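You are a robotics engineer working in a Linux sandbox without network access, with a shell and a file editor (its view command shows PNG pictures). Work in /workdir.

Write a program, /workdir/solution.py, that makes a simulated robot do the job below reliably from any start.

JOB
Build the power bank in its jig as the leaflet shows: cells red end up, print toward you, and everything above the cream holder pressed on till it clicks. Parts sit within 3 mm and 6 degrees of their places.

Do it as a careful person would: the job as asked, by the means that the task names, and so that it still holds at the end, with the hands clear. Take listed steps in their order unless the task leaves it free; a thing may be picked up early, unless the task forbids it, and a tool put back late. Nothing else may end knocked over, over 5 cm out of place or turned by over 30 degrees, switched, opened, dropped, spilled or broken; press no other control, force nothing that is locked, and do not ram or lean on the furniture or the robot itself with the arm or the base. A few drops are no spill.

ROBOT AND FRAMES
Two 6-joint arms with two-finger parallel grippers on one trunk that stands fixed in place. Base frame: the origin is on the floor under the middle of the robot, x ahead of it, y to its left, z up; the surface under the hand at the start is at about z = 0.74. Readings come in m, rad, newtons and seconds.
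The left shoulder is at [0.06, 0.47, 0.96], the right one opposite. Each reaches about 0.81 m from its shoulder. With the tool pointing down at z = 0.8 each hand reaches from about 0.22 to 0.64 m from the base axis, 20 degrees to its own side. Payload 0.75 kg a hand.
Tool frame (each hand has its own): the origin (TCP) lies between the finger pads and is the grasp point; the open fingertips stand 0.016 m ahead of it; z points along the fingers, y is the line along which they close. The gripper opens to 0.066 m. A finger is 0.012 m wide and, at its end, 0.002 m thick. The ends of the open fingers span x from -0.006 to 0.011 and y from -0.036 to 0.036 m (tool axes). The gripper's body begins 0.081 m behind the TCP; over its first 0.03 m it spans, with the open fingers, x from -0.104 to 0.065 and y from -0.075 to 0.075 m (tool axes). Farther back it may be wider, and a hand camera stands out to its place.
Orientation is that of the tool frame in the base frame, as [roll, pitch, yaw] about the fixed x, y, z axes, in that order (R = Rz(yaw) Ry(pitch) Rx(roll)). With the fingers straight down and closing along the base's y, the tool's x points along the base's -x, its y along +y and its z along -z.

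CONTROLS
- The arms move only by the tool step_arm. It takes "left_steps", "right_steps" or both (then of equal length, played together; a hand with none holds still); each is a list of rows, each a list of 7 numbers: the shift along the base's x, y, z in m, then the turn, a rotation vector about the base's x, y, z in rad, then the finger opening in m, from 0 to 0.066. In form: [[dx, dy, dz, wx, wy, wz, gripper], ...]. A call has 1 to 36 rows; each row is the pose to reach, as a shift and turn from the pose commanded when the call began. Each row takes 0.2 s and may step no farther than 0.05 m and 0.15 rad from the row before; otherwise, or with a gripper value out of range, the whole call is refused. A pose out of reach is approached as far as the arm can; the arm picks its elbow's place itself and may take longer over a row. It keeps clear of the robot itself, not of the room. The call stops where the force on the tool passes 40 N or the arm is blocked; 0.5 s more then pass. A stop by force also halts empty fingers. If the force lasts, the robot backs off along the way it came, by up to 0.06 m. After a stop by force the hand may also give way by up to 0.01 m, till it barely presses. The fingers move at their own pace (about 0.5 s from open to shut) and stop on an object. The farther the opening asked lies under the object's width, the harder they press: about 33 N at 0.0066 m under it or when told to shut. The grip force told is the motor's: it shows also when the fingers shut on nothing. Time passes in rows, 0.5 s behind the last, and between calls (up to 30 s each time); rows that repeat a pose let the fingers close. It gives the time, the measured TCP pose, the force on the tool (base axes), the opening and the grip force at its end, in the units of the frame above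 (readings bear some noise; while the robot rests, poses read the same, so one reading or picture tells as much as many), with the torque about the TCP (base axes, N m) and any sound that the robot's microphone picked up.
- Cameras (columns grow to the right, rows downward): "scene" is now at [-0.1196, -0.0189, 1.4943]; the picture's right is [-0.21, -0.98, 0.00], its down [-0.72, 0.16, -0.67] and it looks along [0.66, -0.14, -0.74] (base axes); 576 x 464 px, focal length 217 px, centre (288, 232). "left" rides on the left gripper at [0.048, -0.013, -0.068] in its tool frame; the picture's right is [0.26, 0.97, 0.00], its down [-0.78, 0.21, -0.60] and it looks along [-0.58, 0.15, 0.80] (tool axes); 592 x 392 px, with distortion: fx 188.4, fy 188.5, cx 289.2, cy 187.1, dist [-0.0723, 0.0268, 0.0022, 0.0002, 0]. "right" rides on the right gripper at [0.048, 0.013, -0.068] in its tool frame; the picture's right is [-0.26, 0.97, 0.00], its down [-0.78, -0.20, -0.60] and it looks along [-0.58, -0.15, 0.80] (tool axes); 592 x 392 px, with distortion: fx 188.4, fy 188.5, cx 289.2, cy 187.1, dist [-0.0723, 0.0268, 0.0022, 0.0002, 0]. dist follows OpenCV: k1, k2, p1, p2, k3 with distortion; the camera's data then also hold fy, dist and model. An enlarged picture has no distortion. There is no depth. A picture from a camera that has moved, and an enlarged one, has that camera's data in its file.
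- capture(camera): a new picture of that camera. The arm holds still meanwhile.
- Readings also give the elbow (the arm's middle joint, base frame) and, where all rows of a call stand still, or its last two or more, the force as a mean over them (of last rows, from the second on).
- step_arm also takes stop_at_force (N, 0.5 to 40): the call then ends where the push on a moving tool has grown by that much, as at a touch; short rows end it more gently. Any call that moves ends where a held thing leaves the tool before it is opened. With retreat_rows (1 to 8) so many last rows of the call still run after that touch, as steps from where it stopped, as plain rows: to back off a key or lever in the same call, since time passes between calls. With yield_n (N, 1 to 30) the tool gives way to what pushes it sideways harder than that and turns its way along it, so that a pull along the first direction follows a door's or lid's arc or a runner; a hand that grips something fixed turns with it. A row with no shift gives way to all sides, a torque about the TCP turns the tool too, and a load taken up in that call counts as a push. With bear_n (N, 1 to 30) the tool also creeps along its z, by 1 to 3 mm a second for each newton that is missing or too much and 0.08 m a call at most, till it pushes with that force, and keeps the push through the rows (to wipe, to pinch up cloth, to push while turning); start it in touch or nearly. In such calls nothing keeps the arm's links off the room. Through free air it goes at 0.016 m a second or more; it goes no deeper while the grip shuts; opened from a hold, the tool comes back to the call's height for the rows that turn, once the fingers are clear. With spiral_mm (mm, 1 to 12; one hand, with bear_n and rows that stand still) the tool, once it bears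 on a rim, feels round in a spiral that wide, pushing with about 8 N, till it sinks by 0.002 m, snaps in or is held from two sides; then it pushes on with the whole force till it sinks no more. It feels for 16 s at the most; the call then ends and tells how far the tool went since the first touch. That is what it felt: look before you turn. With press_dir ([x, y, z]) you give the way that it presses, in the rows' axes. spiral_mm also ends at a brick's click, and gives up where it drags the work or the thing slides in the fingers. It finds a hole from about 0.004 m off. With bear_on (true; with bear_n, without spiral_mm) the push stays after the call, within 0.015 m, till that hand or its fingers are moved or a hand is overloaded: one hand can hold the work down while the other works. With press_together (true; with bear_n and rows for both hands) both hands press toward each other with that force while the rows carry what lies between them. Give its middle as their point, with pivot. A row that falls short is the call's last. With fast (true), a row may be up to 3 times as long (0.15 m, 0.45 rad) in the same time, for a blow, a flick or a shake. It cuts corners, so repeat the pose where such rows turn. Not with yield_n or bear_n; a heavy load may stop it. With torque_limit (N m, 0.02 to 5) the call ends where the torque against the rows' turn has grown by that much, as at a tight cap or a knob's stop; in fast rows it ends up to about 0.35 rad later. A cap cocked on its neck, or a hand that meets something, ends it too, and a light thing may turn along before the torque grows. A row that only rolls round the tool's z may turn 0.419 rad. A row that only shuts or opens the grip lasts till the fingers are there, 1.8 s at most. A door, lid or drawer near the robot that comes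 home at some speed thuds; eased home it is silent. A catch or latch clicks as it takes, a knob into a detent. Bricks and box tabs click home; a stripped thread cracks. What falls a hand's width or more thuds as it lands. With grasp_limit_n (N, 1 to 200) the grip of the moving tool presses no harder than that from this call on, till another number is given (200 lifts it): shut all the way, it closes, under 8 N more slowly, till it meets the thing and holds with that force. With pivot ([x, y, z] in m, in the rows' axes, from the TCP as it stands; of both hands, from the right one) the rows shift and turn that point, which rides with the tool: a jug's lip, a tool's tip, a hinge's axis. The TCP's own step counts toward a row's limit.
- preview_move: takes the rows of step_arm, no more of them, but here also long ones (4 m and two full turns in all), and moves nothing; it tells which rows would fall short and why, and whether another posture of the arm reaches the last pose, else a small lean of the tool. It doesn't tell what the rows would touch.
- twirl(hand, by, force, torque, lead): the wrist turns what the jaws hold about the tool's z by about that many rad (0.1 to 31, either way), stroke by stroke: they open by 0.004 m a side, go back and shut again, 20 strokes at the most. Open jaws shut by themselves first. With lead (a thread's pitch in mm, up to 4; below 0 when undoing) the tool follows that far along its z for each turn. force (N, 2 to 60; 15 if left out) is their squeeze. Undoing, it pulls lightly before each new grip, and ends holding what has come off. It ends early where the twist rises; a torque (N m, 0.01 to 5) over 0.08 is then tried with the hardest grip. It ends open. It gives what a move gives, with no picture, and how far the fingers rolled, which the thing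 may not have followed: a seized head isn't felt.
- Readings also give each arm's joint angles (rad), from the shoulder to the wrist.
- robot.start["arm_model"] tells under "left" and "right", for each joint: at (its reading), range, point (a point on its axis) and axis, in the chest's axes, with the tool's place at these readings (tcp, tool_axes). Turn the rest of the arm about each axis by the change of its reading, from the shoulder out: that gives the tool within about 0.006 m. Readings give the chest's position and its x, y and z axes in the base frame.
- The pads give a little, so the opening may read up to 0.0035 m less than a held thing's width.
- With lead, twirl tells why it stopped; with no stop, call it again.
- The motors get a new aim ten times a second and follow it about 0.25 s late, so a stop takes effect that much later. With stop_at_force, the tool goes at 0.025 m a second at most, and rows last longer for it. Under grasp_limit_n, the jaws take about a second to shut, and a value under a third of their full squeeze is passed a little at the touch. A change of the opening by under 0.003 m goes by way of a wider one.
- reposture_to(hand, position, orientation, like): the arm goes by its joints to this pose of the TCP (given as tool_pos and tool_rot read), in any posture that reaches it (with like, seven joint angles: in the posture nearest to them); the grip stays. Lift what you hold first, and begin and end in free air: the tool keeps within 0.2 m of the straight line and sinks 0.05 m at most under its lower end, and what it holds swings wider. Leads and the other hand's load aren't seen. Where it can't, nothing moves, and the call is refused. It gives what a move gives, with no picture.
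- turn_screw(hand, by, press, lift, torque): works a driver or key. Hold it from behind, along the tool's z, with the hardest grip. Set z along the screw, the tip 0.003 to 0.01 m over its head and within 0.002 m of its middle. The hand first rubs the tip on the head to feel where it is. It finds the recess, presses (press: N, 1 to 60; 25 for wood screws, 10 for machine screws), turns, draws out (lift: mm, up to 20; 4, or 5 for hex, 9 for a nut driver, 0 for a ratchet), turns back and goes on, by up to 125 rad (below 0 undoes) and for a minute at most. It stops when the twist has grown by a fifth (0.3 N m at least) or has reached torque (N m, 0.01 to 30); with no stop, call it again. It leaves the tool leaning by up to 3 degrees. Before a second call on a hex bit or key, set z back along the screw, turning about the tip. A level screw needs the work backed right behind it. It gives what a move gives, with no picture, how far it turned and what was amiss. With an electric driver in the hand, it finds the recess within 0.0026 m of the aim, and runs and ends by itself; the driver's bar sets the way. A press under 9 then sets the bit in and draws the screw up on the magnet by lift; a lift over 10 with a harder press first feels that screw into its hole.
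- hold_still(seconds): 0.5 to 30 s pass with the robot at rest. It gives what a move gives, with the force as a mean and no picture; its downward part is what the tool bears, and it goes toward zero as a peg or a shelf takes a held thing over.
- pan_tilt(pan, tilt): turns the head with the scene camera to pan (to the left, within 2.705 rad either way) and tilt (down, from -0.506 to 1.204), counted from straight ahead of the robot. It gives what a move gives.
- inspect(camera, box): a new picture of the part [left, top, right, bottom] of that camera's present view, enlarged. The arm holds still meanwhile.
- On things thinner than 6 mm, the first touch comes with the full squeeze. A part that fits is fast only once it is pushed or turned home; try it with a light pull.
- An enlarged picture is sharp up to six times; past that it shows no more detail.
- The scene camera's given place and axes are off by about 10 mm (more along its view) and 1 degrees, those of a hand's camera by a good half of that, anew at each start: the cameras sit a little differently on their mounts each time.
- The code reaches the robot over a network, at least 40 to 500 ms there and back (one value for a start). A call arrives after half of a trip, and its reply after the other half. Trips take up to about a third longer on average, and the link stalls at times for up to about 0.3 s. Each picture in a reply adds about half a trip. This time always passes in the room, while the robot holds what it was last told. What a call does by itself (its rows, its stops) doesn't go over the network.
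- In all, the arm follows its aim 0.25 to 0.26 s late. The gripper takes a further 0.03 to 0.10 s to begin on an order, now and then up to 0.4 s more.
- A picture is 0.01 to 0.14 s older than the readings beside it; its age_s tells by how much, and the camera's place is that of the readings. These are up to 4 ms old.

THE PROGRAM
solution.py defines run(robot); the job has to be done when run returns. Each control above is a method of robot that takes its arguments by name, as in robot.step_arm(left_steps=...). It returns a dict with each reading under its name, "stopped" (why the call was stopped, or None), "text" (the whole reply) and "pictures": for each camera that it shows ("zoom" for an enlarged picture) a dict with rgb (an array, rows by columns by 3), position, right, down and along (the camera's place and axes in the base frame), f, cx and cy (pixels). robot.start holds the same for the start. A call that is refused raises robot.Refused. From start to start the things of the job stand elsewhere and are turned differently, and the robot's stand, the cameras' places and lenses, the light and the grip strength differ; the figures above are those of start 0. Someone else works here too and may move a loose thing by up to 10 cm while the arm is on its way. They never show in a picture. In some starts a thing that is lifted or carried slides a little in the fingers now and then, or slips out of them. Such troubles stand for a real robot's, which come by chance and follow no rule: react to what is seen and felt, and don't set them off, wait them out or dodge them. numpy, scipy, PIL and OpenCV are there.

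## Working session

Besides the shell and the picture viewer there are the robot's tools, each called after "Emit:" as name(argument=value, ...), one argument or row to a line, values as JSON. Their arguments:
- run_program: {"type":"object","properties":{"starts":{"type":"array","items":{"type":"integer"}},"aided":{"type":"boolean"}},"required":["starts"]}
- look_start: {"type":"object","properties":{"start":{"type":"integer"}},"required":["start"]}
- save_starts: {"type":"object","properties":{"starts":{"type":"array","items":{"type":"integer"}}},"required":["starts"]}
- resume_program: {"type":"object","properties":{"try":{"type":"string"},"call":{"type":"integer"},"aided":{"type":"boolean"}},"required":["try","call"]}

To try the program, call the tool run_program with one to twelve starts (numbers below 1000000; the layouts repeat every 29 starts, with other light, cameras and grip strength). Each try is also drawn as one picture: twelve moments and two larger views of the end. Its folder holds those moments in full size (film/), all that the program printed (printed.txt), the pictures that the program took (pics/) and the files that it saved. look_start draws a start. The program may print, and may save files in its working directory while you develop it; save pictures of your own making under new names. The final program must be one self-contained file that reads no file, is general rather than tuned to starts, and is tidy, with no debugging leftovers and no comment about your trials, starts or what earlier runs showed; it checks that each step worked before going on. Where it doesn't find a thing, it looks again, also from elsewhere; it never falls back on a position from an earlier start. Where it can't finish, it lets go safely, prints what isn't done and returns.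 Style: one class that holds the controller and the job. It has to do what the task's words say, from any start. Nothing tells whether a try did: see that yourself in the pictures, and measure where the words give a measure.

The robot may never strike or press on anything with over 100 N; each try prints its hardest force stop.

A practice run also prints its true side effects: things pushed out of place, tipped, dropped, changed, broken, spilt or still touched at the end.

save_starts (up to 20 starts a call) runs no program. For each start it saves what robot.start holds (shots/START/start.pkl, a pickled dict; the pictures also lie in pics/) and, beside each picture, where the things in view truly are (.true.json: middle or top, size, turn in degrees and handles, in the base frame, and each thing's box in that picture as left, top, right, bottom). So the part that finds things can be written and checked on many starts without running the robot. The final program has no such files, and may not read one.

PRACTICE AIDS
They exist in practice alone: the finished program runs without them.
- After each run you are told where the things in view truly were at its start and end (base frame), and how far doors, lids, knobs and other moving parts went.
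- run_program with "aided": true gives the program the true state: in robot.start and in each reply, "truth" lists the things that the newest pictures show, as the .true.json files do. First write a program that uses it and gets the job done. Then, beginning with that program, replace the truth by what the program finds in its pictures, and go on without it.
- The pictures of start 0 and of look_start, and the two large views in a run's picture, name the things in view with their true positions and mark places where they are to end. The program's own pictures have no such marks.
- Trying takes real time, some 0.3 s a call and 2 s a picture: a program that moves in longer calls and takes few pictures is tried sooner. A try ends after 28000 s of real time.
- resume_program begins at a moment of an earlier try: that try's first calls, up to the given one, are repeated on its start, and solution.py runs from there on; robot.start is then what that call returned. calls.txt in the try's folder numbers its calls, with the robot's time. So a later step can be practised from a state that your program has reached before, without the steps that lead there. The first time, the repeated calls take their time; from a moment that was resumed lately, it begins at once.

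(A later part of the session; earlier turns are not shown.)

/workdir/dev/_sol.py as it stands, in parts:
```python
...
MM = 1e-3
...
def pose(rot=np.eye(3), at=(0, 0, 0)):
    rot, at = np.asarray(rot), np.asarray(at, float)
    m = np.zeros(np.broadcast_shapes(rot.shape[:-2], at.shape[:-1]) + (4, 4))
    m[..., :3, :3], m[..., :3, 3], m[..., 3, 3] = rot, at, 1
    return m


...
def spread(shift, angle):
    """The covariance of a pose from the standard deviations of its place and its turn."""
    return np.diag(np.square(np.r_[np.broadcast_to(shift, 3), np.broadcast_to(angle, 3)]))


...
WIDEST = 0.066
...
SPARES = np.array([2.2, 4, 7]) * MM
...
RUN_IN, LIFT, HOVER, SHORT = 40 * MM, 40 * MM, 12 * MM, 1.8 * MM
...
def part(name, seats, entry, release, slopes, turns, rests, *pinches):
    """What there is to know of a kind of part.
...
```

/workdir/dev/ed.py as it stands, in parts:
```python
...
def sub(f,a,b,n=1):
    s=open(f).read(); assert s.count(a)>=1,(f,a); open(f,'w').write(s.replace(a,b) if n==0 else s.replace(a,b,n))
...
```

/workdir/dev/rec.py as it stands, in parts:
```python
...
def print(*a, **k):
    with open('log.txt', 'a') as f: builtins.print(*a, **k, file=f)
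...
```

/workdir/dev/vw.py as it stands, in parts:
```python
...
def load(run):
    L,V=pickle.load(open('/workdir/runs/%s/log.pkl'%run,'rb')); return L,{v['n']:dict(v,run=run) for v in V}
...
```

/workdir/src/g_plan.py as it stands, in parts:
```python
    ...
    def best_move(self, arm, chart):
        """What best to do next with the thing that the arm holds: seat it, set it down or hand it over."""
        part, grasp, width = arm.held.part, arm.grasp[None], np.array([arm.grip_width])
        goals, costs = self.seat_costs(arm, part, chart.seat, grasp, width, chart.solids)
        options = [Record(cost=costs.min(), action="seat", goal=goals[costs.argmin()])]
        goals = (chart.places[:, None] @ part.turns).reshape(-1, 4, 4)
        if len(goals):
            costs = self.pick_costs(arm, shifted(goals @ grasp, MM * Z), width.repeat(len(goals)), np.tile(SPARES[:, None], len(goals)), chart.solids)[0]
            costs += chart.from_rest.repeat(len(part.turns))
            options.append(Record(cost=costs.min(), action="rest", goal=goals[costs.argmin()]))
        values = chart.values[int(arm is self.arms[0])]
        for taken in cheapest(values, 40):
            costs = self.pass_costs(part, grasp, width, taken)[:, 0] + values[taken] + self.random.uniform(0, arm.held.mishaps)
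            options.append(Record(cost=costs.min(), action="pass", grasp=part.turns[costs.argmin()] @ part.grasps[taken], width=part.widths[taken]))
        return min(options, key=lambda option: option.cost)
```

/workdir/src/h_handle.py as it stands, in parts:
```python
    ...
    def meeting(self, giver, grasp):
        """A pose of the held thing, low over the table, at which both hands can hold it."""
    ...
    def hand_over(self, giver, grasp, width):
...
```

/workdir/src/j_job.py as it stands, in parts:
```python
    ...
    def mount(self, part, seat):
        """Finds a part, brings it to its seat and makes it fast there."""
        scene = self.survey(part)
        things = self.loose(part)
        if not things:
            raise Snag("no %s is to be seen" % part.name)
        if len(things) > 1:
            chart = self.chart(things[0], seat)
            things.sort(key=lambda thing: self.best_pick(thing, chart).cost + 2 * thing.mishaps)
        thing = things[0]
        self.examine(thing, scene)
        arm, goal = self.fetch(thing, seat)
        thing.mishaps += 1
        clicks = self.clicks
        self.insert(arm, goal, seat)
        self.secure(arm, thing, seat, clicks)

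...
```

```bash
cd /workdir/src; cat h_handle.py
```

```text
    # ------------------------------------------------------------ handling parts

    def come_to(self, arm, *tools):
        """Travels to the first of some tool poses, in the posture that serves best for all of them."""
        joints = self.postures(arm, tools[0])
        costs = self.reach_costs(arm, *tools) + 0.1 * np.nan_to_num(np.abs(joints - arm.joints).sum(1))
        if not np.isfinite(costs.min()):
            raise Snag("out of the %s arm's reach" % arm.name)
        self.travel(arm, joints[costs.argmin()])

    def come_over(self, arm, *tools):
        """Like come_to, but the last stretch between other things leads straight down."""
        raised = shifted(tools[0], np.outer(np.arange(0, 0.07, 0.005), Z))
        joints = self.postures(arm, raised)[:, self.reach_costs(arm, *tools).argmin()]
        gaps = np.where(leeway(joints) > 0.1, self.arm_gaps(arm, np.nan_to_num(joints), self.obstacles()), -1)
        best = np.minimum(gaps, 0.011).argmax()
        self.come_to(arm, raised[best], *tools)
        if best:
            self.glide(arm, tools[0], 6 * MM)

    def relax(self, arm):
        """Takes the strain off the joints' friction, so that the arm does not creep."""
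        arm.ways = np.zeros(6)
        self.play(arm, [arm.joints + self.lead(arm, arm.joints, arm.ways)])

    def find_in_hand(self, arm):
        """Measures how the held thing sits between the fingers."""
        thing, tool = arm.held, self.tool(arm)
        cover = about(turned(spread([1.5 * MM, 0.4 * MM, 1.5 * MM], [0.05, 0.06, 0.03]), tool[:3, :3]), thing.pose, carry(tool, PAD))
        pic = self.look_at(arm, thing)
        found = locate(thing.part.shape, thing.pose, pic, cover)
        self.trace("in hand", found, thing.pose, tool)  #D
        if found.match > 0.4:
            self.put(thing, found.pose)
            self.face(thing, pic)
        return found

    def grasp(self, arm, thing, grasp, width, opening, doubt):
        """Comes up to a thing, takes aim by the hand's camera and closes the fingers on it."""
        body, back = thing.part.shape, pose(at=-RUN_IN * Z)
        self.grip(arm, opening)
        self.come_to(arm, thing.pose @ grasp @ back, thing.pose @ grasp, shifted(thing.pose @ grasp, LIFT * Z))
        anchor, cover = thing.pose, about(doubt, thing.pose, carry(thing.pose, thing.part.middle))
        found = locate(body, anchor, self.look_at(arm, thing), cover, 3000)
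        self.trace("far", found, anchor)  #D
        if found.match < 0.5:
            raise Snag("the %s is not where it was" % thing.part.name)
        self.put(thing, found.pose)
        near = pose(at=-0.016 * Z)
        self.glide(arm, thing.pose @ grasp @ near)
        found = locate(body, thing.pose, self.look_at(arm, thing), found.cover + spread(0.3 * MM, 0.005))
        self.trace("near", found, thing.pose)  #D
        self.put(thing, found.pose)
        self.settle(arm, thing.pose @ grasp @ near, 1.8 * MM, tries=2)
        self.glide(arm, thing.pose @ grasp, 4 * MM)
        self.settle(arm, thing.pose @ grasp, 1.4 * MM)
        self.trace("at", None, thing.pose @ grasp, self.tool(arm))  #D
        self.grip(arm, 0)
        print("   opening %.1f for %.1f" % (arm.opening / MM, width / MM))  #D
        if not width - max(4.5 * MM, 0.1 * width) < arm.opening < width + 2.5 * MM:
            self.let_go(arm, opening)
            raise Snag("the fingers missed the %s" % thing.part.name)
        tool = self.tool(arm)
        centred = shifted(thing.pose, tool[:3, 1] * (tool[:3, 1] @ (tool[:3, 3] - (thing.pose @ grasp)[:3, 3])))
        arm.held, arm.grasp, arm.grip_width = thing, inverse(centred) @ tool, width

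    def let_go(self, arm, opening, away=RUN_IN):
        """Opens the fingers and draws them back."""
        self.grip(arm, opening)
        arm.held = None
        self.glide(arm, self.tool(arm) @ pose(at=-away * Z))

    def pick_up(self, thing, pick):
        self.grasp(pick.arm, thing, pick.grasp, pick.width, pick.opening, spread(2.5 * MM, 0.04))
        self.glide(pick.arm, shifted(self.tool(pick.arm), LIFT * Z))
        self.find_in_hand(pick.arm)

    def set_down(self, arm, goal):
        thing, tool = arm.held, goal @ arm.grasp
        self.come_to(arm, shifted(tool, 0.025 * Z), tool)
        self.glide(arm, shifted(tool, 5 * MM * Z))
        self.settle(arm, shifted(tool, 5 * MM * Z), 2.5 * MM, tries=2)
        self.glide(arm, shifted(tool, -3 * MM * Z), 2 * MM, learn=False)
        self.trace("down", None, goal, thing.pose)  #D
        at = shifted(goal, (thing.pose[:3, 3] - goal[:3, 3]) * [1, 1, 0])
        self.let_go(arm, arm.grip_width + 2 * SPARES[2])
        thing.pose = at

    def rest(self, arm):
        """Sets the held thing down in any way that is safe."""
        part, solids = arm.held.part, self.obstacles()
        goals = (self.resting_places(part, self.free_spot(part, solids))[:, None] @ part.turns).reshape(-1, 4, 4)
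        costs = self.pick_costs(arm, shifted(goals @ arm.grasp, MM * Z), np.full(len(goals), arm.grip_width), np.tile(SPARES[:, None], len(goals)), solids)[0]
        self.set_down(arm, goals[costs.argmin()])

    def meeting(self, giver, grasp):
        """A pose of the held thing, low over the table, at which both hands can hold it."""
        thing, taker = giver.held, self.other(giver)
        solids = self.obstacles()
        poses = pose(Rotation.random(4000, rng=self.random).as_matrix())
        poses = shifted(poses, self.free_spot(thing.part, solids) + self.random.uniform([-0.02, -0.03, 0.05], [0.02, 0.03, 0.16], (4000, 3)) - carry(poses, thing.part.middle))
        costs = 12 * carry(poses, thing.part.middle)[:, 2]
        for arm, g in ((giver, giver.grasp), (taker, grasp)):
            tools = poses @ g
            joints = np.nan_to_num(self.postures(arm, tools))
            costs += (self.reach_costs(arm, tools, tools @ pose(at=-RUN_IN * Z)) + 0.08 * np.abs(joints - arm.joints).sum(-1)).min(-1)
            costs += 2 * np.maximum(tools[:, 2, 2], 0) + np.maximum(tools[:, 0, 2] * arm.signs[0], -0.3)
        best = poses[cheapest(costs, 150)]
        gaps = np.min([hand_gaps(best @ g @ pose(at=-by * Z), WIDEST, solids) for g in (giver.grasp, grasp) for by in (0, RUN_IN)]
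                      + [distances(carry(best, thing.part.points), solids).min(1)], 0)
        if not (gaps > 0.015).any():
            raise Snag("the hands find no place to meet")
        return best[np.argmax(gaps > 0.015)]

    def hand_over(self, giver, grasp, width):
        thing, taker = giver.held, self.other(giver)
        tool = self.meeting(giver, grasp) @ giver.grasp
        self.come_to(giver, tool, tool @ pose(at=-RUN_IN * Z))
        self.relax(giver)
        self.find_in_hand(giver)
        self.grasp(taker, thing, grasp, width, min(width + 2 * SPARES[1], WIDEST), spread(2.5 * MM, 0.03))
        giver.held = None
        self.let_go(giver, giver.grip_width + 2 * SPARES[1], 0.06)
        self.find_in_hand(taker)
        self.park(giver)

    def fetch(self, thing, seat):
        """Gets a thing into a hand in such a way that it can be seated; tells the hand and the pose to aim for."""
        chart = self.chart(thing, seat)
        print("  chart", chart.values.min(1).round(1))  #D
        for _ in range(8):
            arm = next((arm for arm in self.arms if arm.held), None)
            if arm is None:
                pick = self.best_pick(thing, chart)
                print("  pick", pick.arm.name, round(pick.cost, 1), carry(pick.grasp, PAD) * 1e3, pick.width)  #D
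                if not np.isfinite(pick.cost):
                    raise Snag("there is no way to take the %s" % thing.part.name)
                self.park(self.other(pick.arm))
                self.pick_up(thing, pick)
                continue
            move = self.best_move(arm, chart)
            print("  move", arm.name, move.action, round(move.cost, 1))  #D
            if not np.isfinite(move.cost):
                raise Snag("there is no way on with the %s" % thing.part.name)
            if move.action == "seat":
                return arm, move.goal
            if move.action == "rest":
                self.set_down(arm, move.goal)
            else:
                self.hand_over(arm, move.grasp, move.width)
        raise Snag("the %s does not get into a fit grasp" % thing.part.name)

    # ------------------------------------------------------------ seating parts

    def stack(self, but=None):
        return joined((BASE, EYE), *[(thing.part.shape, thing.pose) for thing in self.things if thing.seated and thing is not but])

    def watch(self, arm, target):
        """Sets a free hand's camera to look at a place on the jig from the side."""
        solids = self.obstacles(arm=arm)
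        joints = np.vstack([self.vantages(arm, target, distance, (55 * DEG, 75 * DEG)) for distance in (0.17, 0.21, 0.26)])
        eyes = (self.tool(arm, joints) @ arm.eye)[:, :3, 3]
        upright = (self.tool(arm, joints) @ arm.eye)[:, 2, 1]
        costs = 20 * np.linalg.norm(eyes - target, axis=1) + 0.15 * np.abs(joints - arm.joints).sum(1) + upright + 2 * unit(eyes - target)[:, 0] * -arm.signs[0]
        joints = joints[np.argsort(costs)[:80]]
        free = self.arm_gaps(arm, joints, solids) > 0.014
        if free.any():
            self.travel(arm, joints[free.argmax()])
            self.relax(arm)

    def register(self, arm, thing, seat):
        """A picture of a thing at its seat, by which the arm's frame is also set right against the stack."""
        frame = np.vstack([carry(seat, thing.part.points), seat[:3, 3] + 0.035 * np.array([X, -X, Y, -Y])])
        pic = self.look_at(arm, thing, frame)
        hiders, pic.blockers = pic.blockers, placed(*pic.hands, (thing.part.shape, thing.pose)).planes
        cover = about(spread(1.2 * MM, 0.005), EYE, seat[:3, 3])
        found = locate(self.stack(thing), EYE, pic, cover)
        self.trace("stack " + arm.name, found, EYE, None, seat[:3, 3])  #D
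        if found.match > 0.4:
            arm.base, pic.pose, cover = inverse(found.pose) @ arm.base, inverse(found.pose) @ pic.pose, found.cover
            if arm.held:
                thing.pose = inverse(found.pose) @ thing.pose
        pic.blockers, pic.cover = hiders, cover + about(spread(0.1 * MM, 0.001), EYE, seat[:3, 3])
        return pic

    def measure(self, arms, thing, seat, cover):
        """Measures a thing against the stack with the hands' cameras; tells how well the best picture matches."""
        best = 0
        for arm in arms:
            pic = self.register(arm, thing, seat)
            found = locate(thing.part.shape, thing.pose, pic, cover)
            self.trace("  thing", found, thing.pose)  #D
            best = max(best, found.match)
            if found.match > 0.45:
                self.put(thing, found.pose)
                cover = found.cover
        return best

    def insert(self, arm, goal, seat):
        """Leads the held thing into its seat: it lands short of it, far corner first, and slides outward till it drops in."""
        thing, part = arm.held, arm.held.part
        outward = unit((seat[:3, 3] - arm.base[:3, 3]) * [1, 1, 0])
        axes = np.array([outward, np.cross(Z, outward)])

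        def tool_at(height, aside=(0, 0), sloping=1.0):
            return nudged(goal, np.r_[aside @ axes + height * Z, sloping * self.slope(arm, part)]) @ arm.grasp

        def foot():
            step = thing.pose[:3, 3] - goal[:3, 3]
            return axes @ step, step[2]

        self.come_over(arm, tool_at(part.entry + HOVER), tool_at(part.release / 2, sloping=0))
        spots = np.mgrid[-4:4.1:0.5, -3:3.1:0.25].reshape(2, -1).T * MM
        chances = 1 / (1 + np.square(spots / MM).sum(1)) ** 2
        for attempt in range(12):
            if attempt in (0, 1, 3, 6, 9):
                arms = [arm] + [self.other(arm)] * (attempt > 1)
                if attempt == 3:
                    self.watch(arms[1], seat[:3, 3] + (part.entry + 0.01) * Z)
                self.measure(arms, thing, seat, about(spread(0.8 * MM, 0.015), thing.pose, carry(self.tool(arm), PAD)))
            aside = spots[chances.argmax()]
            ready = tool_at(part.entry + 5 * MM, aside - [SHORT, 0])
            self.glide(arm, ready, 4 * MM)
            miss = self.settle(arm, ready, [0.8 * MM, 0.8 * MM, 3 * MM], inverse(arm.grasp)[:3, 3], 3)
            before = foot()
            strokes = [(5, -1, 1), (2.5, -1, 1), (0, -1, 1), (-2, -1, 1), (-3.5, -0.8, 1), (-5, -0.6, 1), (-6, -0.3, 0.9), (-7, 0, 0.6), (-8, 0, 0.3)]
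            tools = [tool_at(part.entry + down * MM, [aside[0] + along * SHORT, before[0][1]], sloping) for down, along, sloping in strokes[1:]]
            reply = self.follow(arm, self.posture_near(arm, np.array(tools), arm.joints), learn=False)
            at, height = foot()
            print("   peck", attempt, (aside * 1e3).round(1), round(miss, 1), (np.r_[before] * 1e3).round(1), (np.r_[at, height] * 1e3).round(1), (offset(goal, thing.pose)[3:] * 1e3).round(), reply[arm.name + "_force"], reply.get("sound", ""))  #D
            if height < part.entry - 2.5 * MM:
                break
            swept = np.linspace(before[0], at, 7)[:, None]
            chances *= 1 - 0.7 * np.exp(-np.square((spots - swept) / (0.8 * MM)).sum(2).min(0))
            self.glide(arm, tool_at(part.entry + 9 * MM, at), 5 * MM, learn=False)
        else:
            raise Snag("the %s does not enter its seat" % part.name)
        heights = np.linspace(-1.5 * MM, part.release, 12)
        clear = hand_gaps(np.array([tool_at(max(h, 0), sloping=0) for h in heights]), arm.grip_width + 2 * SPARES[0], self.obstacles()) > 0.5 * MM
        reply = self.glide(arm, tool_at(heights[np.argmax(clear) if clear.any() else -1], at, 0), 2 * MM, learn=False)
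        print("   sunk", (np.r_[foot()] * 1e3).round(1), (offset(goal, thing.pose)[3:] * 1e3).round(), reply[arm.name + "_force"], reply.get("sound", ""))  #D
        if clear[0] and part not in (CELL, HOLDER):
            self.push(arm, inverse(arm.grasp)[:3, 3], (6, 12, 18, 24))
        self.let_go(arm, arm.grip_width + 2 * SPARES[0], 0.03)

    def push(self, arm, point, forces):
        """Bears down, with a point of the tool, on what it touches."""
        touching, before = arm.aim, carry(self.tool(arm), point)
        give = jacobian(arm.joints, point)[:3].T @ (-Z) / STIFFNESS
        last, clicks = 0, self.clicks
        for f in forces:
            reply = self.play(arm, [touching + give * g for g in (*np.linspace(last, f, 4)[1:], f)])
            last = f
            print("    F", f, ((carry(self.tool(arm), point) - before) * 1e3).round(1), reply[arm.name + "_force"])  #D
            if reply["stopped"] or self.clicks > clicks:
                break
        self.play(arm, np.linspace(arm.aim, touching, 4)[1:])

    def inspect_seat(self, arms, thing, seat):
        """How far a thing that was let go lies off its seat."""
        like = seat @ thing.part.turns
        seat = like[np.linalg.norm(offset(like, thing.pose)[:, 3:], axis=1).argmin()]
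        thing.pose = shifted(seat, np.clip(thing.pose[2, 3] - seat[2, 3], 0, 0.004) / 2 * Z)
        self.measure(arms, thing, seat, spread([0.7 * MM, 0.7 * MM, 3 * MM], 0.03))
        print("   seated", (offset(seat, thing.pose) * 1e3).round(1))  #D

    def press(self, arm, point, force):
        """Presses down on a point with the shut fingertips."""
        tilt, way, roll = np.mgrid[25:66:8, -40:41:10, 0:360:90].reshape(3, -1) * DEG
        way += np.arctan2(*(point - arm.base[:3, 3])[1::-1])
        rot = turn(np.outer(way, Z)) @ turn(np.outer(np.pi - tilt, Y)) @ turn(np.outer(roll, Z))
        tips = TIP_EDGES[(rot[:, 2] @ TIP_EDGES.T).argmin(1)]
        tools = pose(rot, point - (rot @ tips[..., None])[..., 0])
        costs = self.reach_costs(arm, shifted(tools, 0.015 * Z), shifted(tools, -4 * MM * Z)).min(-1) + 2 * tilt + 0.3 * (1 - np.cos(roll))
        costs += gap_cost(hand_gaps(shifted(tools, 4 * MM * Z), 0, self.obstacles()))
        tool, tip = tools[costs.argmin()], tips[costs.argmin()]
        self.grip(arm, 0)
        self.come_to(arm, shifted(tool, 0.015 * Z), tool)
        self.glide(arm, shifted(tool, 5 * MM * Z), 4 * MM)
        self.settle(arm, shifted(tool, 5 * MM * Z), [MM, MM, 2.5 * MM], tip)
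        self.glide(arm, shifted(tool, -4 * MM * Z), 3 * MM, learn=False)
        print("   press tilt %.0f roll %.0f touch" % (tilt[costs.argmin()] / DEG, roll[costs.argmin()] / DEG), ((carry(self.tool(arm), tip) - point) * 1e3).round(1))  #D
        self.push(arm, tip, force)
        self.glide(arm, shifted(self.tool(arm), 0.02 * Z), learn=False)
```

```bash
cd /workdir/src; cat i_survey.py; cd ../dev; cat go.sh rec.py x9.py x10.py hand0.py ed.py
```

```text
    # ------------------------------------------------------------ finding the parts

    def balance(self, pic):
        """Learns a camera's colour cast from the mat in a picture."""
        points = np.insert(np.mgrid[-0.39:0.39:0.01, -0.2:0.1:0.01].reshape(2, -1).T, 2, 0, axis=1)
        pixels = project(pic, points)[0]
        seen = in_view(pic, pixels)
        seen[seen] = ~hidden(points[seen], pic.pose[:3, 3], np.vstack([pic.blockers, placed((FIXTURES, EYE)).planes]))
        if seen.any():
            self.mat_colours[pic.name] = np.vstack([self.mat_colours.get(pic.name, np.zeros((0, 3))), lookup(pic.smooth, pixels[seen])])

    def explain(self, pic, but=None):
        """Tells a picture what is known to be in it, but for one thing."""
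        known = self.lying(but) + [(BASE, EYE)]
        pic.gain = np.float32(MAT_COLOUR / np.median(self.mat_colours.get(pic.name, [MAT_COLOUR]), axis=0))
        pic.blockers = np.vstack([placed(*pic.hands, *known).planes, placed((FIXTURES, EYE)).planes])
        pic.cover = about(spread(1.5 * MM, 0.003), EYE, -0.1 * Y)
        pic.expected[:] = 0
        expect(pic, MAT, EYE)
        pic.expected |= np.uint16(2) * (cv2.erode(pic.expected, np.ones((13, 13))) == 0)
        for body, m in known + [(FIXTURES, EYE)]:
            expect(pic, body, m)
        for body, m in pic.hands + [(WALLS, EYE), (PLATFORM, self.room)]:
            expect(pic, body, m, True)
        return pic

    def overview(self):
        """Pictures of the whole table from the scene camera."""
        for arm in self.arms:
            self.park(arm)
        return [self.look(None, box_corners((self.midline + x, -0.13, 0.01), (0.2, 0.27, 0.02))) for x in (-0.34, 0, 0.34)]

    def peer(self, points, facing=Z, but=None, sights=None):
        """A near picture of some points, if may be from the side that they face, by a hand that stays high over the table."""
        middle, options = points.mean(0), []
        hiders, solids = placed(*self.lying(but), (BASE, EYE)).planes, self.obstacles()
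        nearest = max(0.19, 1.1 * np.ptp(points, axis=0).max())
        for arm in self.arms:
            joints = np.vstack([self.vantages(arm, middle, nearest + more, (0, 65 * DEG), 700) for more in (0, 0.04, 0.09, 0.16)])
            tools = self.tool(arm, joints)
            eyes = (tools @ arm.eye)[:, :3, 3]
            costs = 12 * np.linalg.norm(eyes - middle, axis=1) - 5 * unit(eyes - middle) @ facing + 0.2 * np.abs(joints - arm.joints).sum(1)
            best = cheapest(np.where(carry(tools, SKIN[::4, :3])[..., 2].min(1) > 0.105, costs, np.inf), 60)
            best = best[self.arm_gaps(arm, joints[best], solids) > 0.015] if len(best) else best
            options += [(costs[i] + 6 * hidden(points if sights is None else sights, eyes[i], hiders).mean(), arm, joints[i]) for i in best]
        if not options:
            raise Snag("no camera gets near enough")
        _, arm, joints = min(options, key=lambda option: option[0])
        self.park(self.other(arm))
        self.travel(arm, joints)
        return self.look(arm, points)

    def loose(self, part=None):
        return [thing for thing in self.things if not thing.seated and part in (None, thing.part)]

    def missing(self):
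        return [part for part in PARTS if sum(thing.part is part for thing in self.things) < len(part.seats)]

    def forget(self, thing):
        self.things = [each for each in self.things if each is not thing]

    def recognise(self, pics, more=()):
        """Looks in some pictures for the missing parts, with more pictures to bear them out.

        It adds those that it is sure of to the things, and tells the doubtful ones, the likeliest first."""
        grids, doubts, views = [], [], [self.explain(pic) for pic in (*pics, *more)]
        for pic in pics:
            pixels = np.moveaxis(np.mgrid[1:pic.size[1] - 1:2, 1:pic.size[0] - 1:2][::-1], 0, -1).astype(float)
            spots = ray_to_level(pic, pixels, 0.01)
            near = ((spots[..., :2] > AREA[0]) & (spots[..., :2] < AREA[1])).all(-1)
            grids.append(Record(pic=pic, pixels=pixels, spots=spots, near=near, like=likeness(pic.smooth[1:-1:2, 1:-1:2] * pic.gain)))
        for colour in ("slate", "cream", "teal", "red", "green", "black", "orange", "white"):
            kinds, tried = [part for part in PARTS if part.colour == colour], []
            size = min(part.size.max() for part in kinds)
            least = np.inf if len(kinds) > 1 else 1.25
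            while len(tried) < 3 + 4 * (least == np.inf) and any(part.colour == colour for part in self.missing()):
                strength, first, pixel, spot = max((blob(grid, colour, size, tried) for grid in grids), key=lambda seed: seed[0])
                if strength < 0.07:
                    break
                seeing = [first] + [pic for pic in views if pic is not first and in_view(pic, project(pic, spot)[0], -20)][:2]
                found = max((identify(part, seeing, pixel) for part in kinds), key=lambda each: each.score)
                print("    ", first.name, colour, "%.2f" % strength, (spot * 1e3).round(), "%.2f" % found.score, found.part.name if found.score else "")  #D
                if found.score < least:
                    tried.append(spot)
                    doubts += [found] * (found.score > 0.5)
                    continue
                self.things.append(found)
                for pic in views:
                    expect(pic, found.part.shape, found.pose)
                    pic.blockers = np.vstack([pic.blockers, placed((found.part.shape, found.pose)).planes])
        return sorted(doubts, key=lambda doubt: -doubt.score)

    def scrutinise(self, guess, scene):
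        """What a guess turns out to be from near by, and the picture that shows it."""
        part, middle = guess.part, carry(guess.pose, guess.part.middle)
        pic = self.peer(box_corners(middle, part.size.max() / 2 + np.array([0.02, 0.02, 0])), unit(Z - 0.5 * unit(middle * [1, 1, 0] + 0.6 * Y)), guess)
        views = [self.explain(each, guess) for each in [pic] + scene if in_view(each, project(each, middle)[0], 10)][:2]
        options = [identify(kind, views, project(views[0], middle)[0]) for kind in PARTS if kind.colour == part.colour and views]
        return max([judge(part, guess.pose, views, spread(3 * MM, 0.06))] + options, key=lambda each: each.score), pic

    def clear_up(self, doubts, scene):
        """Takes a near look at doubtful things while parts of their colour are missing."""
        for guess in doubts:
            if any(part.colour == guess.part.colour for part in self.missing()) and self.is_vacant(guess):
                found = self.scrutinise(guess, scene)[0]
                print("   doubt", guess.part.name, "%.2f" % guess.score, (guess.pose[:3, 3] * 1e3).round(), found.part.name, "%.2f" % found.score)  #D
                if found.score > (1.1 if found.part.colour == "white" else 0.85) and self.is_vacant(found):
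                    self.things.append(found)

    def is_vacant(self, guess):
        """Whether no known thing lies where a guess has its middle."""
        return distances(carry(guess.pose, guess.part.middle), placed(*self.lying())) > 0.3 * min(guess.part.size.min(), 0.02)

    def check_things(self, pics):
        """Forgets the loose things that the pictures no longer show where they were."""
        for thing in self.loose():
            middle = carry(thing.pose, thing.part.middle)
            views = [self.explain(pic, thing) for pic in pics if in_view(pic, project(pic, middle)[0], 10)][:1]
            check = judge(thing.part, thing.pose, views, spread(MM, 0.02))
            if check.seen > 0.4 and check.score < 0.6:
                print("   gone", thing.part.name, "%.2f" % check.score)  #D
                self.forget(thing)

    def search_for(self, part, scene):
        """Goes over the table with the hands' cameras till a part is found, first where the scene camera does not see."""
        spots = np.insert(np.mgrid[-0.52:0.53:0.02, -0.38:0.15:0.02].reshape(2, -1).T, 2, 0.005, axis=1)
        solids = placed(*self.lying(), (BASE, EYE), (FIXTURES, EYE))
        spots = spots[distances(spots, solids) > 2 * MM]
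        wanted = 1.0 + 20 * hidden(spots, scene[0].pose[:3, 3], np.vstack([solids.planes, scene[0].blockers]))
        near = np.abs(spots[:, None] - spots).max(2) < 0.105
        for _ in range(30):
            if self.loose(part) or not wanted.any():
                break
            best = ((near @ wanted) * (wanted > 0)).argmax()
            group = near[best] & (wanted >= wanted[near[best]].max())
            try:
                pic = self.peer(np.vstack([spots[group] + side * 0.02 for side in (-X - Y, X + Y)]), sights=spots[group])
                self.clear_up([guess for guess in self.recognise([pic], scene) if guess.part.colour == part.colour], scene)
                wanted[in_view(pic, project(pic, spots)[0], 10) & ~hidden(spots, pic.pose[:3, 3], pic.blockers) & near[best]] = 0
            except Snag:
                wanted[group] = 0
            wanted[best] = 0
            wanted[group] //= 4

    def survey(self, part):
        """Brings the knowledge of the loose things up to date, and searches hard for a part that is needed now."""
        scene = self.overview()
        self.check_things(scene)
        if self.missing() and (len(self.things) < self.most_found or not self.loose(part)):
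            self.clear_up(self.recognise(scene), scene)
            self.search_for(part, scene)
            self.most_found = len(self.things)
        return scene

    def examine(self, thing, scene):
        """Makes sure from near by how a thing lies."""
        part, middle = thing.part, carry(thing.pose, thing.part.middle)
        found, pic = self.scrutinise(thing, scene)
        print("   examined", part.name, "%.2f" % found.score, (offset(thing.pose, found.pose) * 1e3).round(1), "tilt %.0f" % (np.arccos(found.pose[2, 2]) / DEG))  #D
        if found.score < 0.75 or found.part is not part:
            self.forget(thing)
            raise Snag("the %s is not where it was" % part.name)
        thing.pose, thing.cover, thing.faced = found.pose, found.cover, False
        self.face(thing, pic)
        if part is SHELL:
            for m in sorted((thing.pose, thing.pose @ HALF_TURN), key=lambda m: m[:3, 1] @ unit(middle - self.arms[int(middle[0] < self.midline)].base[:3, 3]), reverse=True):
                if not thing.faced:
                    self.face(thing, self.explain(self.peer(carry(m, box_corners((0, -0.038, 0.05), (0.04, 0, 0.025))), -m[:3, 1], thing), thing))

    def face(self, thing, pic):
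        """Tells the front of the shell or the display from its back, if the picture shows which is which."""
        right = faces_right(thing.part, thing.pose, pic) if thing.part in (SHELL, DISPLAY) and not thing.faced else None
        if right is not None:
            thing.faced = True
            self.put(thing, thing.pose if right else thing.pose @ HALF_TURN)
#!/bin/bash
# go.sh exp.py 'python lines'
cd /workdir/src; echo "$2" > /tmp/params.py; python3 build.py ../dev/rec.py ../dev/hand0.py ../dev/$1 /tmp/params.py; cd ..; python3 -c "import solution"; date
# ---- development recorder (never part of the final file)
import pickle, time, traceback, os, copy
np.set_printoptions(linewidth=220, suppress=True, precision=3)
import builtins
LOG = []
def print(*a, **k):
    with open('log.txt', 'a') as f: builtins.print(*a, **k, file=f)
def tell(*a):
    print(*a); builtins.print(*a)
KIND = {p.name: p for p in PARTS}
class Recorder:
    def __init__(s, robot):
        s.r = robot; s.start = robot.start; s.Refused = robot.Refused; s.log = []; s.n = 0; s.npic = 0; s.job = None; s.t0 = time.time(); s.views = []
    def __getattr__(s, name):
        def f(**kw):
            try: r = getattr(s.r, name)(**kw)
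            except s.Refused as e:
                s.log.append(dict(call=name, kw=kw, n=s.n, refused=str(e))); print('REFUSED', name, str(e)[:40 if name == 'reposture_to' else 200]); raise
            s.n += 1
            e = {k: v for k, v in r.items() if k != 'pictures'}; e.update(call=name, kw=kw, n=s.n); s.log.append(e); s.last = r
            for k in r:
                if 'sound' in k or 'heard' in k: print('  SOUND', s.n, k, r[k])
            if r.get('stopped'): print('  STOPPED', s.n, r['stopped'])
            return r
        return f
def save_view(job, pic, arm):
    n = job.robot.n
    cv2.imwrite('v%04d.png' % n, pic.rgb[..., ::-1])
    job.robot.views.append(dict(n=n, f=pic.f, centre=pic.centre, pose=pic.pose.copy(), blockers=pic.blockers, arm=arm.name if arm else None,
        tools={a.name: job.tool(a) for a in job.arms}, openings={a.name: a.opening for a in job.arms}))
    pic.n = n
def checkpoint(job, name=None):
    state = {k: v for k, v in job.__dict__.items() if k != 'robot'}
    for t in job.things: t.part = t.part.name
    pickle.dump(state, open('state_%04d.pkl' % job.robot.n, 'wb'))
    for t in job.things: t.part = KIND[t.part]
    if name != 'quiet': print('checkpoint', job.robot.n, name or '', 'real %.0f s' % (time.time() - job.robot.t0))
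def restore(job, path):
    job.__dict__.update(pickle.load(open(path, 'rb'))); job.robot.n = int(path[-8:-4])
    for t in job.things: t.part = KIND[t.part]
    job.note(job.robot.start)
class Dev(PowerBankBuilder):
    def trace(self, tag, found, before, frame=None, at=None):
        after = frame if found is None else found.pose
        step = offset(before, after)
        if at is not None:
            step[:3] = carry(after, at) - at
        if found is None:
            step[:3] = carry(after, PAD) - carry(before, PAD)
        elif frame is not None:
            step = (step.reshape(2, 3) @ frame[:3, :3]).ravel()
        print("   %d %s" % (self.robot.n, tag), "" if found is None else "%.2f/%d" % (found.match, found.seen), (step[:3] * 1e3).round(1), (step[3:] * 1e3).round(),
              "" if found is None else "sd %s %s" % ((np.sqrt(np.diag(found.cover))[:3] * 1e3).round(1), (np.sqrt(np.diag(found.cover))[3:] * 1e3).round()))
    def look(self, arm, points=None):
        pic = super().look(arm, points); save_view(self, pic, arm); checkpoint(self, 'quiet'); return pic
def develop(robot, f, cls=None):
    R = Recorder(robot); job = (cls or Dev)(R)
    try: f(job)
    except Exception as e: tell('EXC', repr(e)[:300], ' <- '.join('%s:%d' % (fr.name, fr.lineno) for fr in traceback.extract_tb(e.__traceback__)[::-1][:8]))
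    finally: pickle.dump((R.log, R.views), open('log.pkl', 'wb')); tell('calls', R.n, 'pics', len(R.views), 'real %.0f s' % (time.time() - R.t0), 'cpu %.0f' % time.process_time())
def tl(az, tilt, roll=0):
    """tool rotation: z tilted from straight down toward azimuth az (station frame); roll 0 = camera on the inner side"""
    return turn(Z * az * DEG) @ turn(Y * (180 - tilt) * DEG) @ turn(Z * roll * DEG)
def at_pad(rot, p): return pose(rot, np.array(p) * MM - rot @ PAD)
def goto(job, arm, T):
    S = job.postures(arm, T); S = S[leeway(S) > 0.02]
    if not len(S): raise Snag('no ik %s' % T[:3, 3])
    job.swing(arm, S[np.abs(S - arm.joints).sum(1).argmin()])
def miss(job, arm, T): return ((carry(job.tool(arm), PAD) - carry(T, PAD)) * 1e3).round(2), (offset(T, job.tool(arm))[3:] * 1e3).round(0)
def exp(job):
    job.prepare()
    for part, seat in job.steps():
        if part.name in SKIP: continue
        print('==', part.name, (seat[:3, 3] * 1e3).round(), 'call', job.robot.n, 'real %.0f' % (time.time() - job.robot.t0))
        if not job.step(part, seat): break
        if part.name == LAST: break
    for arm in job.arms: job.park(arm)
    job.look(None, box_corners((0, 0, .05), (.08, .05, .06)))
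    print('\n' * 40)
def run(robot): develop(robot, exp)
def exp(job):
    job.prepare()
    t0 = time.process_time()
    scene = job.survey(CELL)
    for part in job.missing(): tell("searching", part.name, job.robot.n); job.search_for(part, scene)
    tell('found', len(job.things), 'missing', [p.name for p in job.missing()], 'call', job.robot.n, 'cpu %.0f' % (time.process_time() - t0))
    checkpoint(job, 'surveyed')
    for thing in sorted(job.things, key=lambda t: t.pose[0, 3]):
        if thing.part is not CELL or abs(thing.pose[2, 2]) < .9:
            try: job.examine(thing, scene)
            except Snag as s: tell('Snag', s)
    tell('unfaced', [t.part.name for t in job.things if t.part in (SHELL, DISPLAY) and not t.faced])
    if LEAFLET:
        arm = job.arms[0]
        for a in job.arms: job.park(a)
        for x in (-.1, .1):
            for z in (.08, .24):
                job.look(None, box_corners((x, .13 + z * .2, z), (.11, .0, .07)))
    checkpoint(job, 'end'); os.replace('state_%04d.pkl' % job.robot.n, 'final.pkl')
def run(robot): develop(robot, exp)
def new_thing(part, m): return Record(part=part, pose=m, mishaps=0, seated=False)
def rough0(job):
    def at(part, x, y, z, yaw, rest=UPRIGHT):
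        m = pose(turn(Z * np.pi / 2), (-0.065, -0.6225, -0.748)) @ pose(turn(Z * yaw * DEG), (x, y, z)) @ rest
        return new_thing(part, m @ pose(at=-part.middle))
    T = [at(CELL, *c, 0) for c in ((.448,.295,.7805),(.448,.243,.7805),(.448,.191,.7805),(.374,.163,.7725),(.546,.315,.7805),(.513,.243,.7805),(.513,.191,.7805),(.513,.139,.7805))]
    T += [at(HOLDER,.653,.305,.762,123), at(RAIL,.599,.088,.7605,-146), at(RAIL,.41,.046,.754,97,ON_FRONT), at(BOARD,.5,.022,.7605,-90), at(DISPLAY,.501,-.138,.756,88),
          at(SHELL,.594,-.244,.792,44), at(LID,.376,-.318,.755,83), at(BUTTON,.453,-.2,.755,0), at(PLUG,.575,-.335,.758,0), at(PLUG,.535,.07,.758,0), at(PLUG,.33,-.17,.7445,0,ON_FRONT)]
    return T
import os
os.chdir('/workdir/src')
def sub(f,a,b,n=1):
    s=open(f).read(); assert s.count(a)>=1,(f,a); open(f,'w').write(s.replace(a,b) if n==0 else s.replace(a,b,n))
def between(f,a,b,new):
    s=open(f).read(); i=s.index(a); j=s.index(b,i+1) if b else len(s); open(f,'w').write(s[:i]+new+s[j:])
```

```bash
cd /workdir/dev; cat > /tmp/e.py <<'EOF'
from ed import *
sub('h_handle.py','''    def grasp(self, arm, thing, grasp, width, opening, doubt):
        """Comes up to a thing, takes aim by the hand's camera and closes the fingers on it."""
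        body, back = thing.part.shape, pose(at=-RUN_IN * Z)
''','''    def grasp(self, arm, thing, pick, doubt):
        """Comes up to a thing, takes aim by the hand's camera and closes the fingers on it."""
        body, back = thing.part.shape, pose(at=-RUN_IN * Z)
        grasp, width, opening = pick.grasp, pick.width, pick.opening
''')
sub('h_handle.py','self.grasp(pick.arm, thing, pick.grasp, pick.width, pick.opening, spread(2.5 * MM, 0.04))','self.grasp(pick.arm, thing, pick, spread(2.5 * MM, 0.04))')
sub('h_handle.py','def hand_over(self, giver, grasp, width):','def hand_over(self, giver, pick):')
sub('h_handle.py','tool = self.meeting(giver, grasp) @ giver.grasp','tool = self.meeting(giver, pick.grasp) @ giver.grasp')
sub('h_handle.py','self.grasp(taker, thing, grasp, width, min(width + 2 * SPARES[1], WIDEST), spread(2.5 * MM, 0.03))','self.grasp(taker, thing, pick, spread(2.5 * MM, 0.03))')
sub('h_handle.py','self.hand_over(arm, move.grasp, move.width)','self.hand_over(arm, move)')
sub('g_plan.py','grasp=part.turns[costs.argmin()] @ part.grasps[taken], width=part.widths[taken]))','grasp=part.turns[costs.argmin()] @ part.grasps[taken], width=part.widths[taken],\n                                  opening=min(part.widths[taken] + 2 * SPARES[1], WIDEST)))')
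sub('h_handle.py','last, clicks = 0, self.clicks','last, clicks = 0, len(self.sounds)')
sub('h_handle.py','self.clicks > clicks','len(self.sounds) > clicks')
sub('j_job.py','self.clicks > clicks','len(self.sounds) > clicks')
sub('j_job.py','clicks = self.clicks','clicks = len(self.sounds)')
EOF
PYTHONPATH=. python3 /tmp/e.py; cat vw.py sv.py; export OMP_NUM_THREADS=1; (time python3 ideal.py 0) 2>&1 | tail -20
```

```text
from sol import *
import pickle
from tile import tile
np.set_printoptions(linewidth=220,suppress=True,precision=2)
KIND={p.name:p for p in PARTS}
def load(run):
    L,V=pickle.load(open('/workdir/runs/%s/log.pkl'%run,'rb')); return L,{v['n']:dict(v,run=run) for v in V}
def view(v):
    rgb=cv2.imread('/workdir/runs/%s/v%04d.png'%(v['run'],v['n']))[...,::-1]; m=v['pose']
    p=picture(dict(rgb=rgb,f=v['f'],cx=v['centre'][0],cy=v['centre'][1],right=m[:3,0],down=m[:3,1],along=m[:3,2],position=m[:3,3])); p.blockers=v['blockers']; return p
def draw(pic,*bodies,gamma=1.0,scale=1):
    im=(255*(pic.rgb[...,::-1]/255.)**gamma).astype(np.uint8); im=cv2.resize(im,None,fx=scale,fy=scale,interpolation=cv2.INTER_CUBIC)
    cols=[(0,255,255),(255,0,255),(0,255,0),(255,255,0),(0,128,255)]
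    for k,(b,m) in enumerate(bodies):
        o=outline(b,m,pic)
        for p,n in zip(o.pixels,o.normals):
            t=np.array([n[1],-n[0]])*1.5; p=(p+.5)*scale-.5
            cv2.line(im,tuple(((p-t)*16).astype(int)),tuple(((p+t)*16).astype(int)),cols[k%5],1,cv2.LINE_AA,4)
    return im
def job_from(path):
    job=PowerBankBuilder.__new__(PowerBankBuilder); job.__dict__.update(pickle.load(open('/workdir/runs/'+path,'rb')))
    for t in job.things: t.part=KIND[t.part]
    return job
def full_view(run,V,n):
    """a stored picture as look() gave it, and the job at that time"""
    job=job_from('%s/state_%04d.pkl'%(run,n)); p=view(V[n]); arm=next((a for a in job.arms if a.name==V[n]['arm']),None)
    p.hands=[b for a in job.arms for b in job.arm_solids(a)[:1 if a is arm else 3]]; p.name=V[n]['arm'] or 'scene'; p.n=n
    return p,job
from vw import *
NAMES={'teal battery cell':'cell','cream cell holder':'holder','red contact rail':'rail','green charge board':'board','white charge display':'display','grey case shell':'shell','black case lid':'lid','orange button cap':'button','white dust plug':'plug'}
def truths(run,upto=10**9):
    """true things in the base frame, as first told"""
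    L,V=load(run); T=[]
    for e in L:
        for t in e.get('truth',[]) if e['n']<=upto else []:
            if t['name'] in NAMES and not any(o['name']==t['name'] and np.linalg.norm(np.subtract(o['centre'],t['centre']))<.004 for o in T): T.append(dict(t,n=e['n']))
    return T
def to_station(run):
    y=0.035 if run.endswith('start9') else -0.065
    return pose(turn(Z*np.pi/2),(y,-0.6225,-0.748))
0 calls 854 cpu 69 ce:Pr,I2 ce:Pl,R,Pr,I2 ce:Pl,R,Pr,I1 ce:Pl,R,Pr,I1 ce:Pl,R,Pr,I3 ce:Pl,R,Pr,I1 ce:Pl,R,Pr,I2 ce:Pl,R,Pr,I2 ho:Pl,R,Pr,I1 ra:Pl15,Tr14,I9 ra:!!there is no way to take the rail!! bo:Pr,Tl,Tr,I1 di:Pr20,Tl20,Tr16,I12 sh:Pr,R,Pr,I2 li:Pr,I3 bu:Pr,I6 pl:Pr13,Tl13,Tr,I6 pl:Pr23,I23 pl:Pl49,!!there is no way on with the plug!!

real	1m11.357s
user	1m6.004s
sys	0m5.249s
```

```bash
cd /workdir/runs; ls | tr '\n' ' '; echo; grep -l "SOUND" */printed.txt */log.txt 2>/dev/null | tr '\n' ' '; python3 - <<'EOF'
import pickle,glob,collections
c=collections.Counter()
for f in sorted(glob.glob('/workdir/runs/02[0-7]*/log.pkl')):
    try: L=pickle.load(open(f,'rb'))[0]
    except Exception as e: continue
    for e in L:
        if isinstance(e,dict) and e.get('heard'): c[(e['call'],repr(e['heard']))]+=1
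print(c)
EOF
```

```text
002_start1 003_start0 004_start1 004_start2 004_start3 004_start4 004_start5 004_start6 004_start7 004_start8 004_start9 006_start0 007_start0 008_start0 008_start2 008_start7 009_start0 010_start0 011_start0 012_start0 013_start0 014_start0 015_start0 016_start0 017_start0 018_start0 019_start0 020_start0 021_start0 022_start0 023_start0 024_start0 025_start0 025_start1 025_start2 025_start3 025_start4 025_start5 025_start6 025_start7 025_start8 025_start9 026_start0 026_start1 026_start3 026_start6 026_start8 027_start0 027_start1 027_start3 027_start4 027_start7 028_start0 028_start1 028_start2 028_start3 028_start4 028_start5 028_start6 028_start7 028_start8 028_start9 029_start10 029_start11 029_start12 029_start13 029_start14 029_start15 029_start16 029_start17 029_start18 029_start2 029_start4 029_start8 
027_start0/printed.txt 027_start1/printed.txt Counter({('step_arm', "'snap'"): 4, ('step_arm', "'pop'"): 2})
```

```bash
cd /workdir/runs; grep -v "^\s*[0-9]* \(far\|near\|at\|in hand\|down\)" 027_start0/printed.txt | tail -90 | cut -c1-170; echo; grep -B12 -A8 SOUND 027_start1/printed.txt | cut -c1-170 | head -90; python3 - <<'EOF'
import pickle
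L=pickle.load(open('/workdir/runs/027_start0/log.pkl','rb'))[0]
for e in L:
    if e.get('heard'): print(e['text'][:900]); break
EOF
```

```text
   press tilt 33 roll 0 touch [-1.   0.4  0.5]
    F 6 [-0.  -1.5 -0.4] [2.3, 0.9, 10.4]
    F 12 [-0.2 -1.3 -0.7] [8.3, 7.0, 15.3]
    F 18 [-0.2 -2.  -0.9] [4.1, 3.0, 19.1]
    F 24 [-0.1 -3.8 -0.8] [4.0, 4.0, 26.3]
    F 30 [-0.1 -6.5 -0.6] [6.1, 5.6, 32.6]
   317 stack right 0.67/486 [ 0.2 -0.2 -0.1] [0. 0. 1.] sd [0.1 0.2 0.2] [2. 2. 2.]
   317   thing 0.87/112 [-0.3  0.2 -0.1] [10. -2.  5.] sd [0.2 0.4 0.4] [13.  4.  4.]
   seated [-0.3  0.2  0.1  9.8 -2.   5.4]
== board [ 0.  0. 66.] call 317 real 586
   examined board 1.21 [-0.2 -0.4 -0.2 -5.9  3.2  3.2] tilt 0
  chart [1.1 4.8]
  pick right 8.6 [ 1.586  0.    16.086] 0.007
   opening 6.1 for 7.0
  move right pass 8.0
   opening 0.0 for 7.0
Snag: the fingers missed the board.
   examined board 1.20 [ -4.6  -2.3  -0.2  -7.   -4.  -20.7] tilt 0
  chart [1.1 4.8]
  pick right 8.0 [ 3.   0.  15.5] 0.007
   opening 6.1 for 7.0
  move right pass 7.9
Snag: the hands find no place to meet.
   examined board 1.22 [ -0.8   0.9   0.4 -11.8   1.4  -1.8] tilt 1
  chart [1.1 4.8]
  pick right 8.0 [ 3.   0.  15.5] 0.007
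   opening 6.0 for 7.0
  move right pass 7.9
Snag: the hands find no place to meet.
   examined board 1.32 [-0.7  0.  -0.1 -6.1 -1.1  3.1] tilt 0
  chart [1.1 4.8]
  pick right 8.0 [ 3.   0.  15.5] 0.007
   opening 6.0 for 7.0
  move right pass 7.9
   opening 3.1 for 7.0
  move left pass 4.6
   opening 53.3 for 54.4
  move right seat 3.3
REFUSED reposture_to it found no way there; nothing moved
   477 stack right 0.73/182 [ 1.9 -1.9 -0.3] [ 1.  1. -3.] sd [0.3 0.2 0.4] [3. 4. 2.]
   477   thing 0.66/328 [-0.2 -0.5 -0.8] [ -3.  16. -52.] sd [0.2 0.3 0.5] [8. 8. 5.]
   peck 0 [0. 0.] 0.6 [-2.3  0.1 11.5] [ 0.7 -0.1  3.7] [-19.  -6.   2.] [9.8, 11.3, -4.6] 
  SOUND 480 heard snap
   sunk [1.8 0.9 2.9] [ 6. -1.  2.] [-0.6, -0.4, 4.7] 
    F 6 [ 0.2 -2.1 -2.4] [-1.5, -3.0, 13.7]
    F 12 [-1.4 -4.4 -5.2] [4.9, 0.2, 19.9]
  STOPPED 483 stopped in row 4 (right hand): the force on the tool passed its limit at 48 N (the readings are from after the stop); the commanded pose is now the measured
Snag: the board slipped out of the fingers.









































calls 486 pics 119 real 947 s cpu 84

  move left pass 5.4
   287 in hand 0.83/87 [-1.1 -0.6  1.9] [10. 46.  3.] sd [0.5 0.1 0.4] [11.  9.  7.]
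   291 far 0.85/85 [ 0.8 -1.2  0.6] [19. -0. 14.] sd [0.7 0.3 0.6] [14. 12.  8.]
   293 near 0.91/79 [0.1 0.  0.2] [ 4. -3.  2.] sd [0.5 0.2 0.4] [11.  9.  6.]
   295 at  [ 0.2 -0.5 -1.2] [-1.  1. -1.] 
   opening 11.0 for 12.0
   299 in hand 0.90/81 [ 0.1  0.1 -0.9] [-7. -2. -8.] sd [0.5 0.3 0.5] [15. 12.  8.]
  move right seat 2.7
   307 stack right 0.60/241 [ 1.7 -1.3  0.1] [-1. -2. 12.] sd [0.3 0.3 0.3] [4. 4. 2.]
   307   thing 0.86/78 [-0.6 -0.2  0. ] [1. 8. 1.] sd [0.3 0.3 0.5] [13.  5.  3.]
   peck 0 [0. 0.] 0.8 [-1.6  0.6 10.2] [ 1.2 -0.7  1.9] [ 3.  5. -0.] [-16.6, -7.6, 3.9] 
   sunk [ 1.4 -0.7  1.9] [3. 4. 1.] [-15.9, -7.3, 4.6] 
  SOUND 313 heard snap
    F 6 [ 1.8 -0.1 -3.2] [-1.4, 0.8, 12.8]
    F 12 [ 3.2  0.9 -5.2] [3.9, 6.0, 21.8]
    F 18 [  9.9   0.3 -17.7] [0.7, 8.5, 25.4]
    F 24 [ 12.1   2.7 -20.5] [5.0, 13.4, 33.5]
  SOUND 317 heard pop
   320 stack right 0.35/315 [0.2 0.9 0.9] [ 3.  3. -7.] sd [0.3 0.3 0.3] [4. 4. 2.]
   320   thing 0.69/94 [-1.   0.3 -6.1] [ 31.  -6. -51.] sd [0.6 0.6 1.3] [23.  9.  6.]
   seated [ -1.    0.3  -6.1  30.7  -6.  -50.5]
   press tilt 33 roll 0 touch [-0.4  0.4 -1.9]
    F 6 [ 0.4 -1.1 -2.1] [1.3, 2.2, 7.9]
    F 12 [ 1.2 -1.9 -3.7] [4.1, 3.5, 13.6]
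    F 18 [ 2.1 -5.7 -6.1] [0.8, 2.7, 19.7]
    F 24 [  2.3 -11.3 -11.4] [0.5, 3.9, 24.9]
--
   409 in hand 0.66/89 [-3.5  0.2 -0.8] [-46. 333.  68.] sd [0.4 0.2 0.1] [3. 8. 9.]
  move left pass 4.4
   414 in hand 0.71/88 [-0.  -0.9  0.9] [-3. 12. -6.] sd [0.4 0.1 0.1] [5. 8. 5.]
   418 far 0.77/391 [-1.  -0.6  0.7] [ -6. -16. -11.] sd [0.4 0.3 0.4] [8. 9. 5.]
   420 near 0.78/351 [-0.2 -0.   0. ] [-4. -3. -1.] sd [0.3 0.2 0.3] [5. 7. 4.]
   425 at  [ 1.5 -2.8 -0.7] [ 4.  1. -8.] 
   opening 53.2 for 54.4
   429 in hand 0.81/294 [-0.1  0.1  0.3] [6. 7. 5.] sd [0.3 0.2 0.2] [4. 6. 5.]
  move right seat 0.9
   434 stack right 0.58/200 [ 0.3 -2.1 -0.9] [ 1.  2. -7.] sd [0.3 0.3 0.4] [4. 4. 2.]
   434   thing 0.74/312 [-0.2 -0.1 -0. ] [-0.  4. -0.] sd [0.2 0.3 0.5] [7. 6. 4.]
   peck 0 [0. 0.] 0.8 [-2.1  0.5 13. ] [ 0.9 -0.7  2.1] [-26.  -7.  -1.] [11.4, 11.3, -4.1] 
  SOUND 438 heard snap
   sunk [ 2.  -1.5  0.1] [ 3. -6.  2.] [3.1, 5.0, 5.4] 
    F 6 [-0.5 -1.2 -1.5] [6.9, 3.6, 9.4]
  SOUND 440 heard pop
  STOPPED 440 stopped in row 4 (right hand): the held thing left the tool; the commanded pose is now the measured one
Snag: the board slipped out of the fingers.
     scene white 0.78 [693.  84.  10.] 0.82 display
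     scene white 0.77 [693.  95.  10.] 0.82 display
     scene white 0.77 [693. 119.  10.] 0.82 display
     scene white 0.77 [693. 130.  10.] 0.84 display
     right green 0.48 [673. 127.  10.] 0.74 board
     right green 0.09 [715. 150.  10.] 0.71 board
time_s: 366.2
left_tool_pos: [0.3164, 0.4318, 1.1406]
left_tool_rot: [3.138, 0.236, 2.995]
left_force: [1.8, -1.7, 1.1]
left_torque: [-0.02, 0.01, 0.04]
left_gripper_width: 0.0164
left_grip_force: 0.1
left_joint angles: [0.152, -0.45, 0.0, 1.754, -0.005, 1.602, 0.003]
left_elbow: [-0.016, 0.4785, 1.2572]
right_tool_pos: [0.5964, -0.116, 0.8293]
right_tool_rot: [3.134, 0.736, -1.541]
right_force: [-10.1, -5.2, 2.5]
right_torque: [0.17, -0.11, -0.02]
right_gripper_width: 0.0108
right_grip_force: 33.4
right_joint angles: [0.386, 1.086, 0.0, 0.721, 0.757, 1.166, -1.468]
right_elbow: [0.3313, -0.3603, 1.0496]
right joints allow a turn about the tool's z of: [4.363, -1.571]
chest position: [-0.0001, -0.0001, 0.9601]
chest axes: [[1.0, 0.0, 0.0], [0.0, 1.0, 0.0], [0.0, 0.0, 1.0]]
head pan, tilt: [-0.213, 0.831]
heard: snap
```

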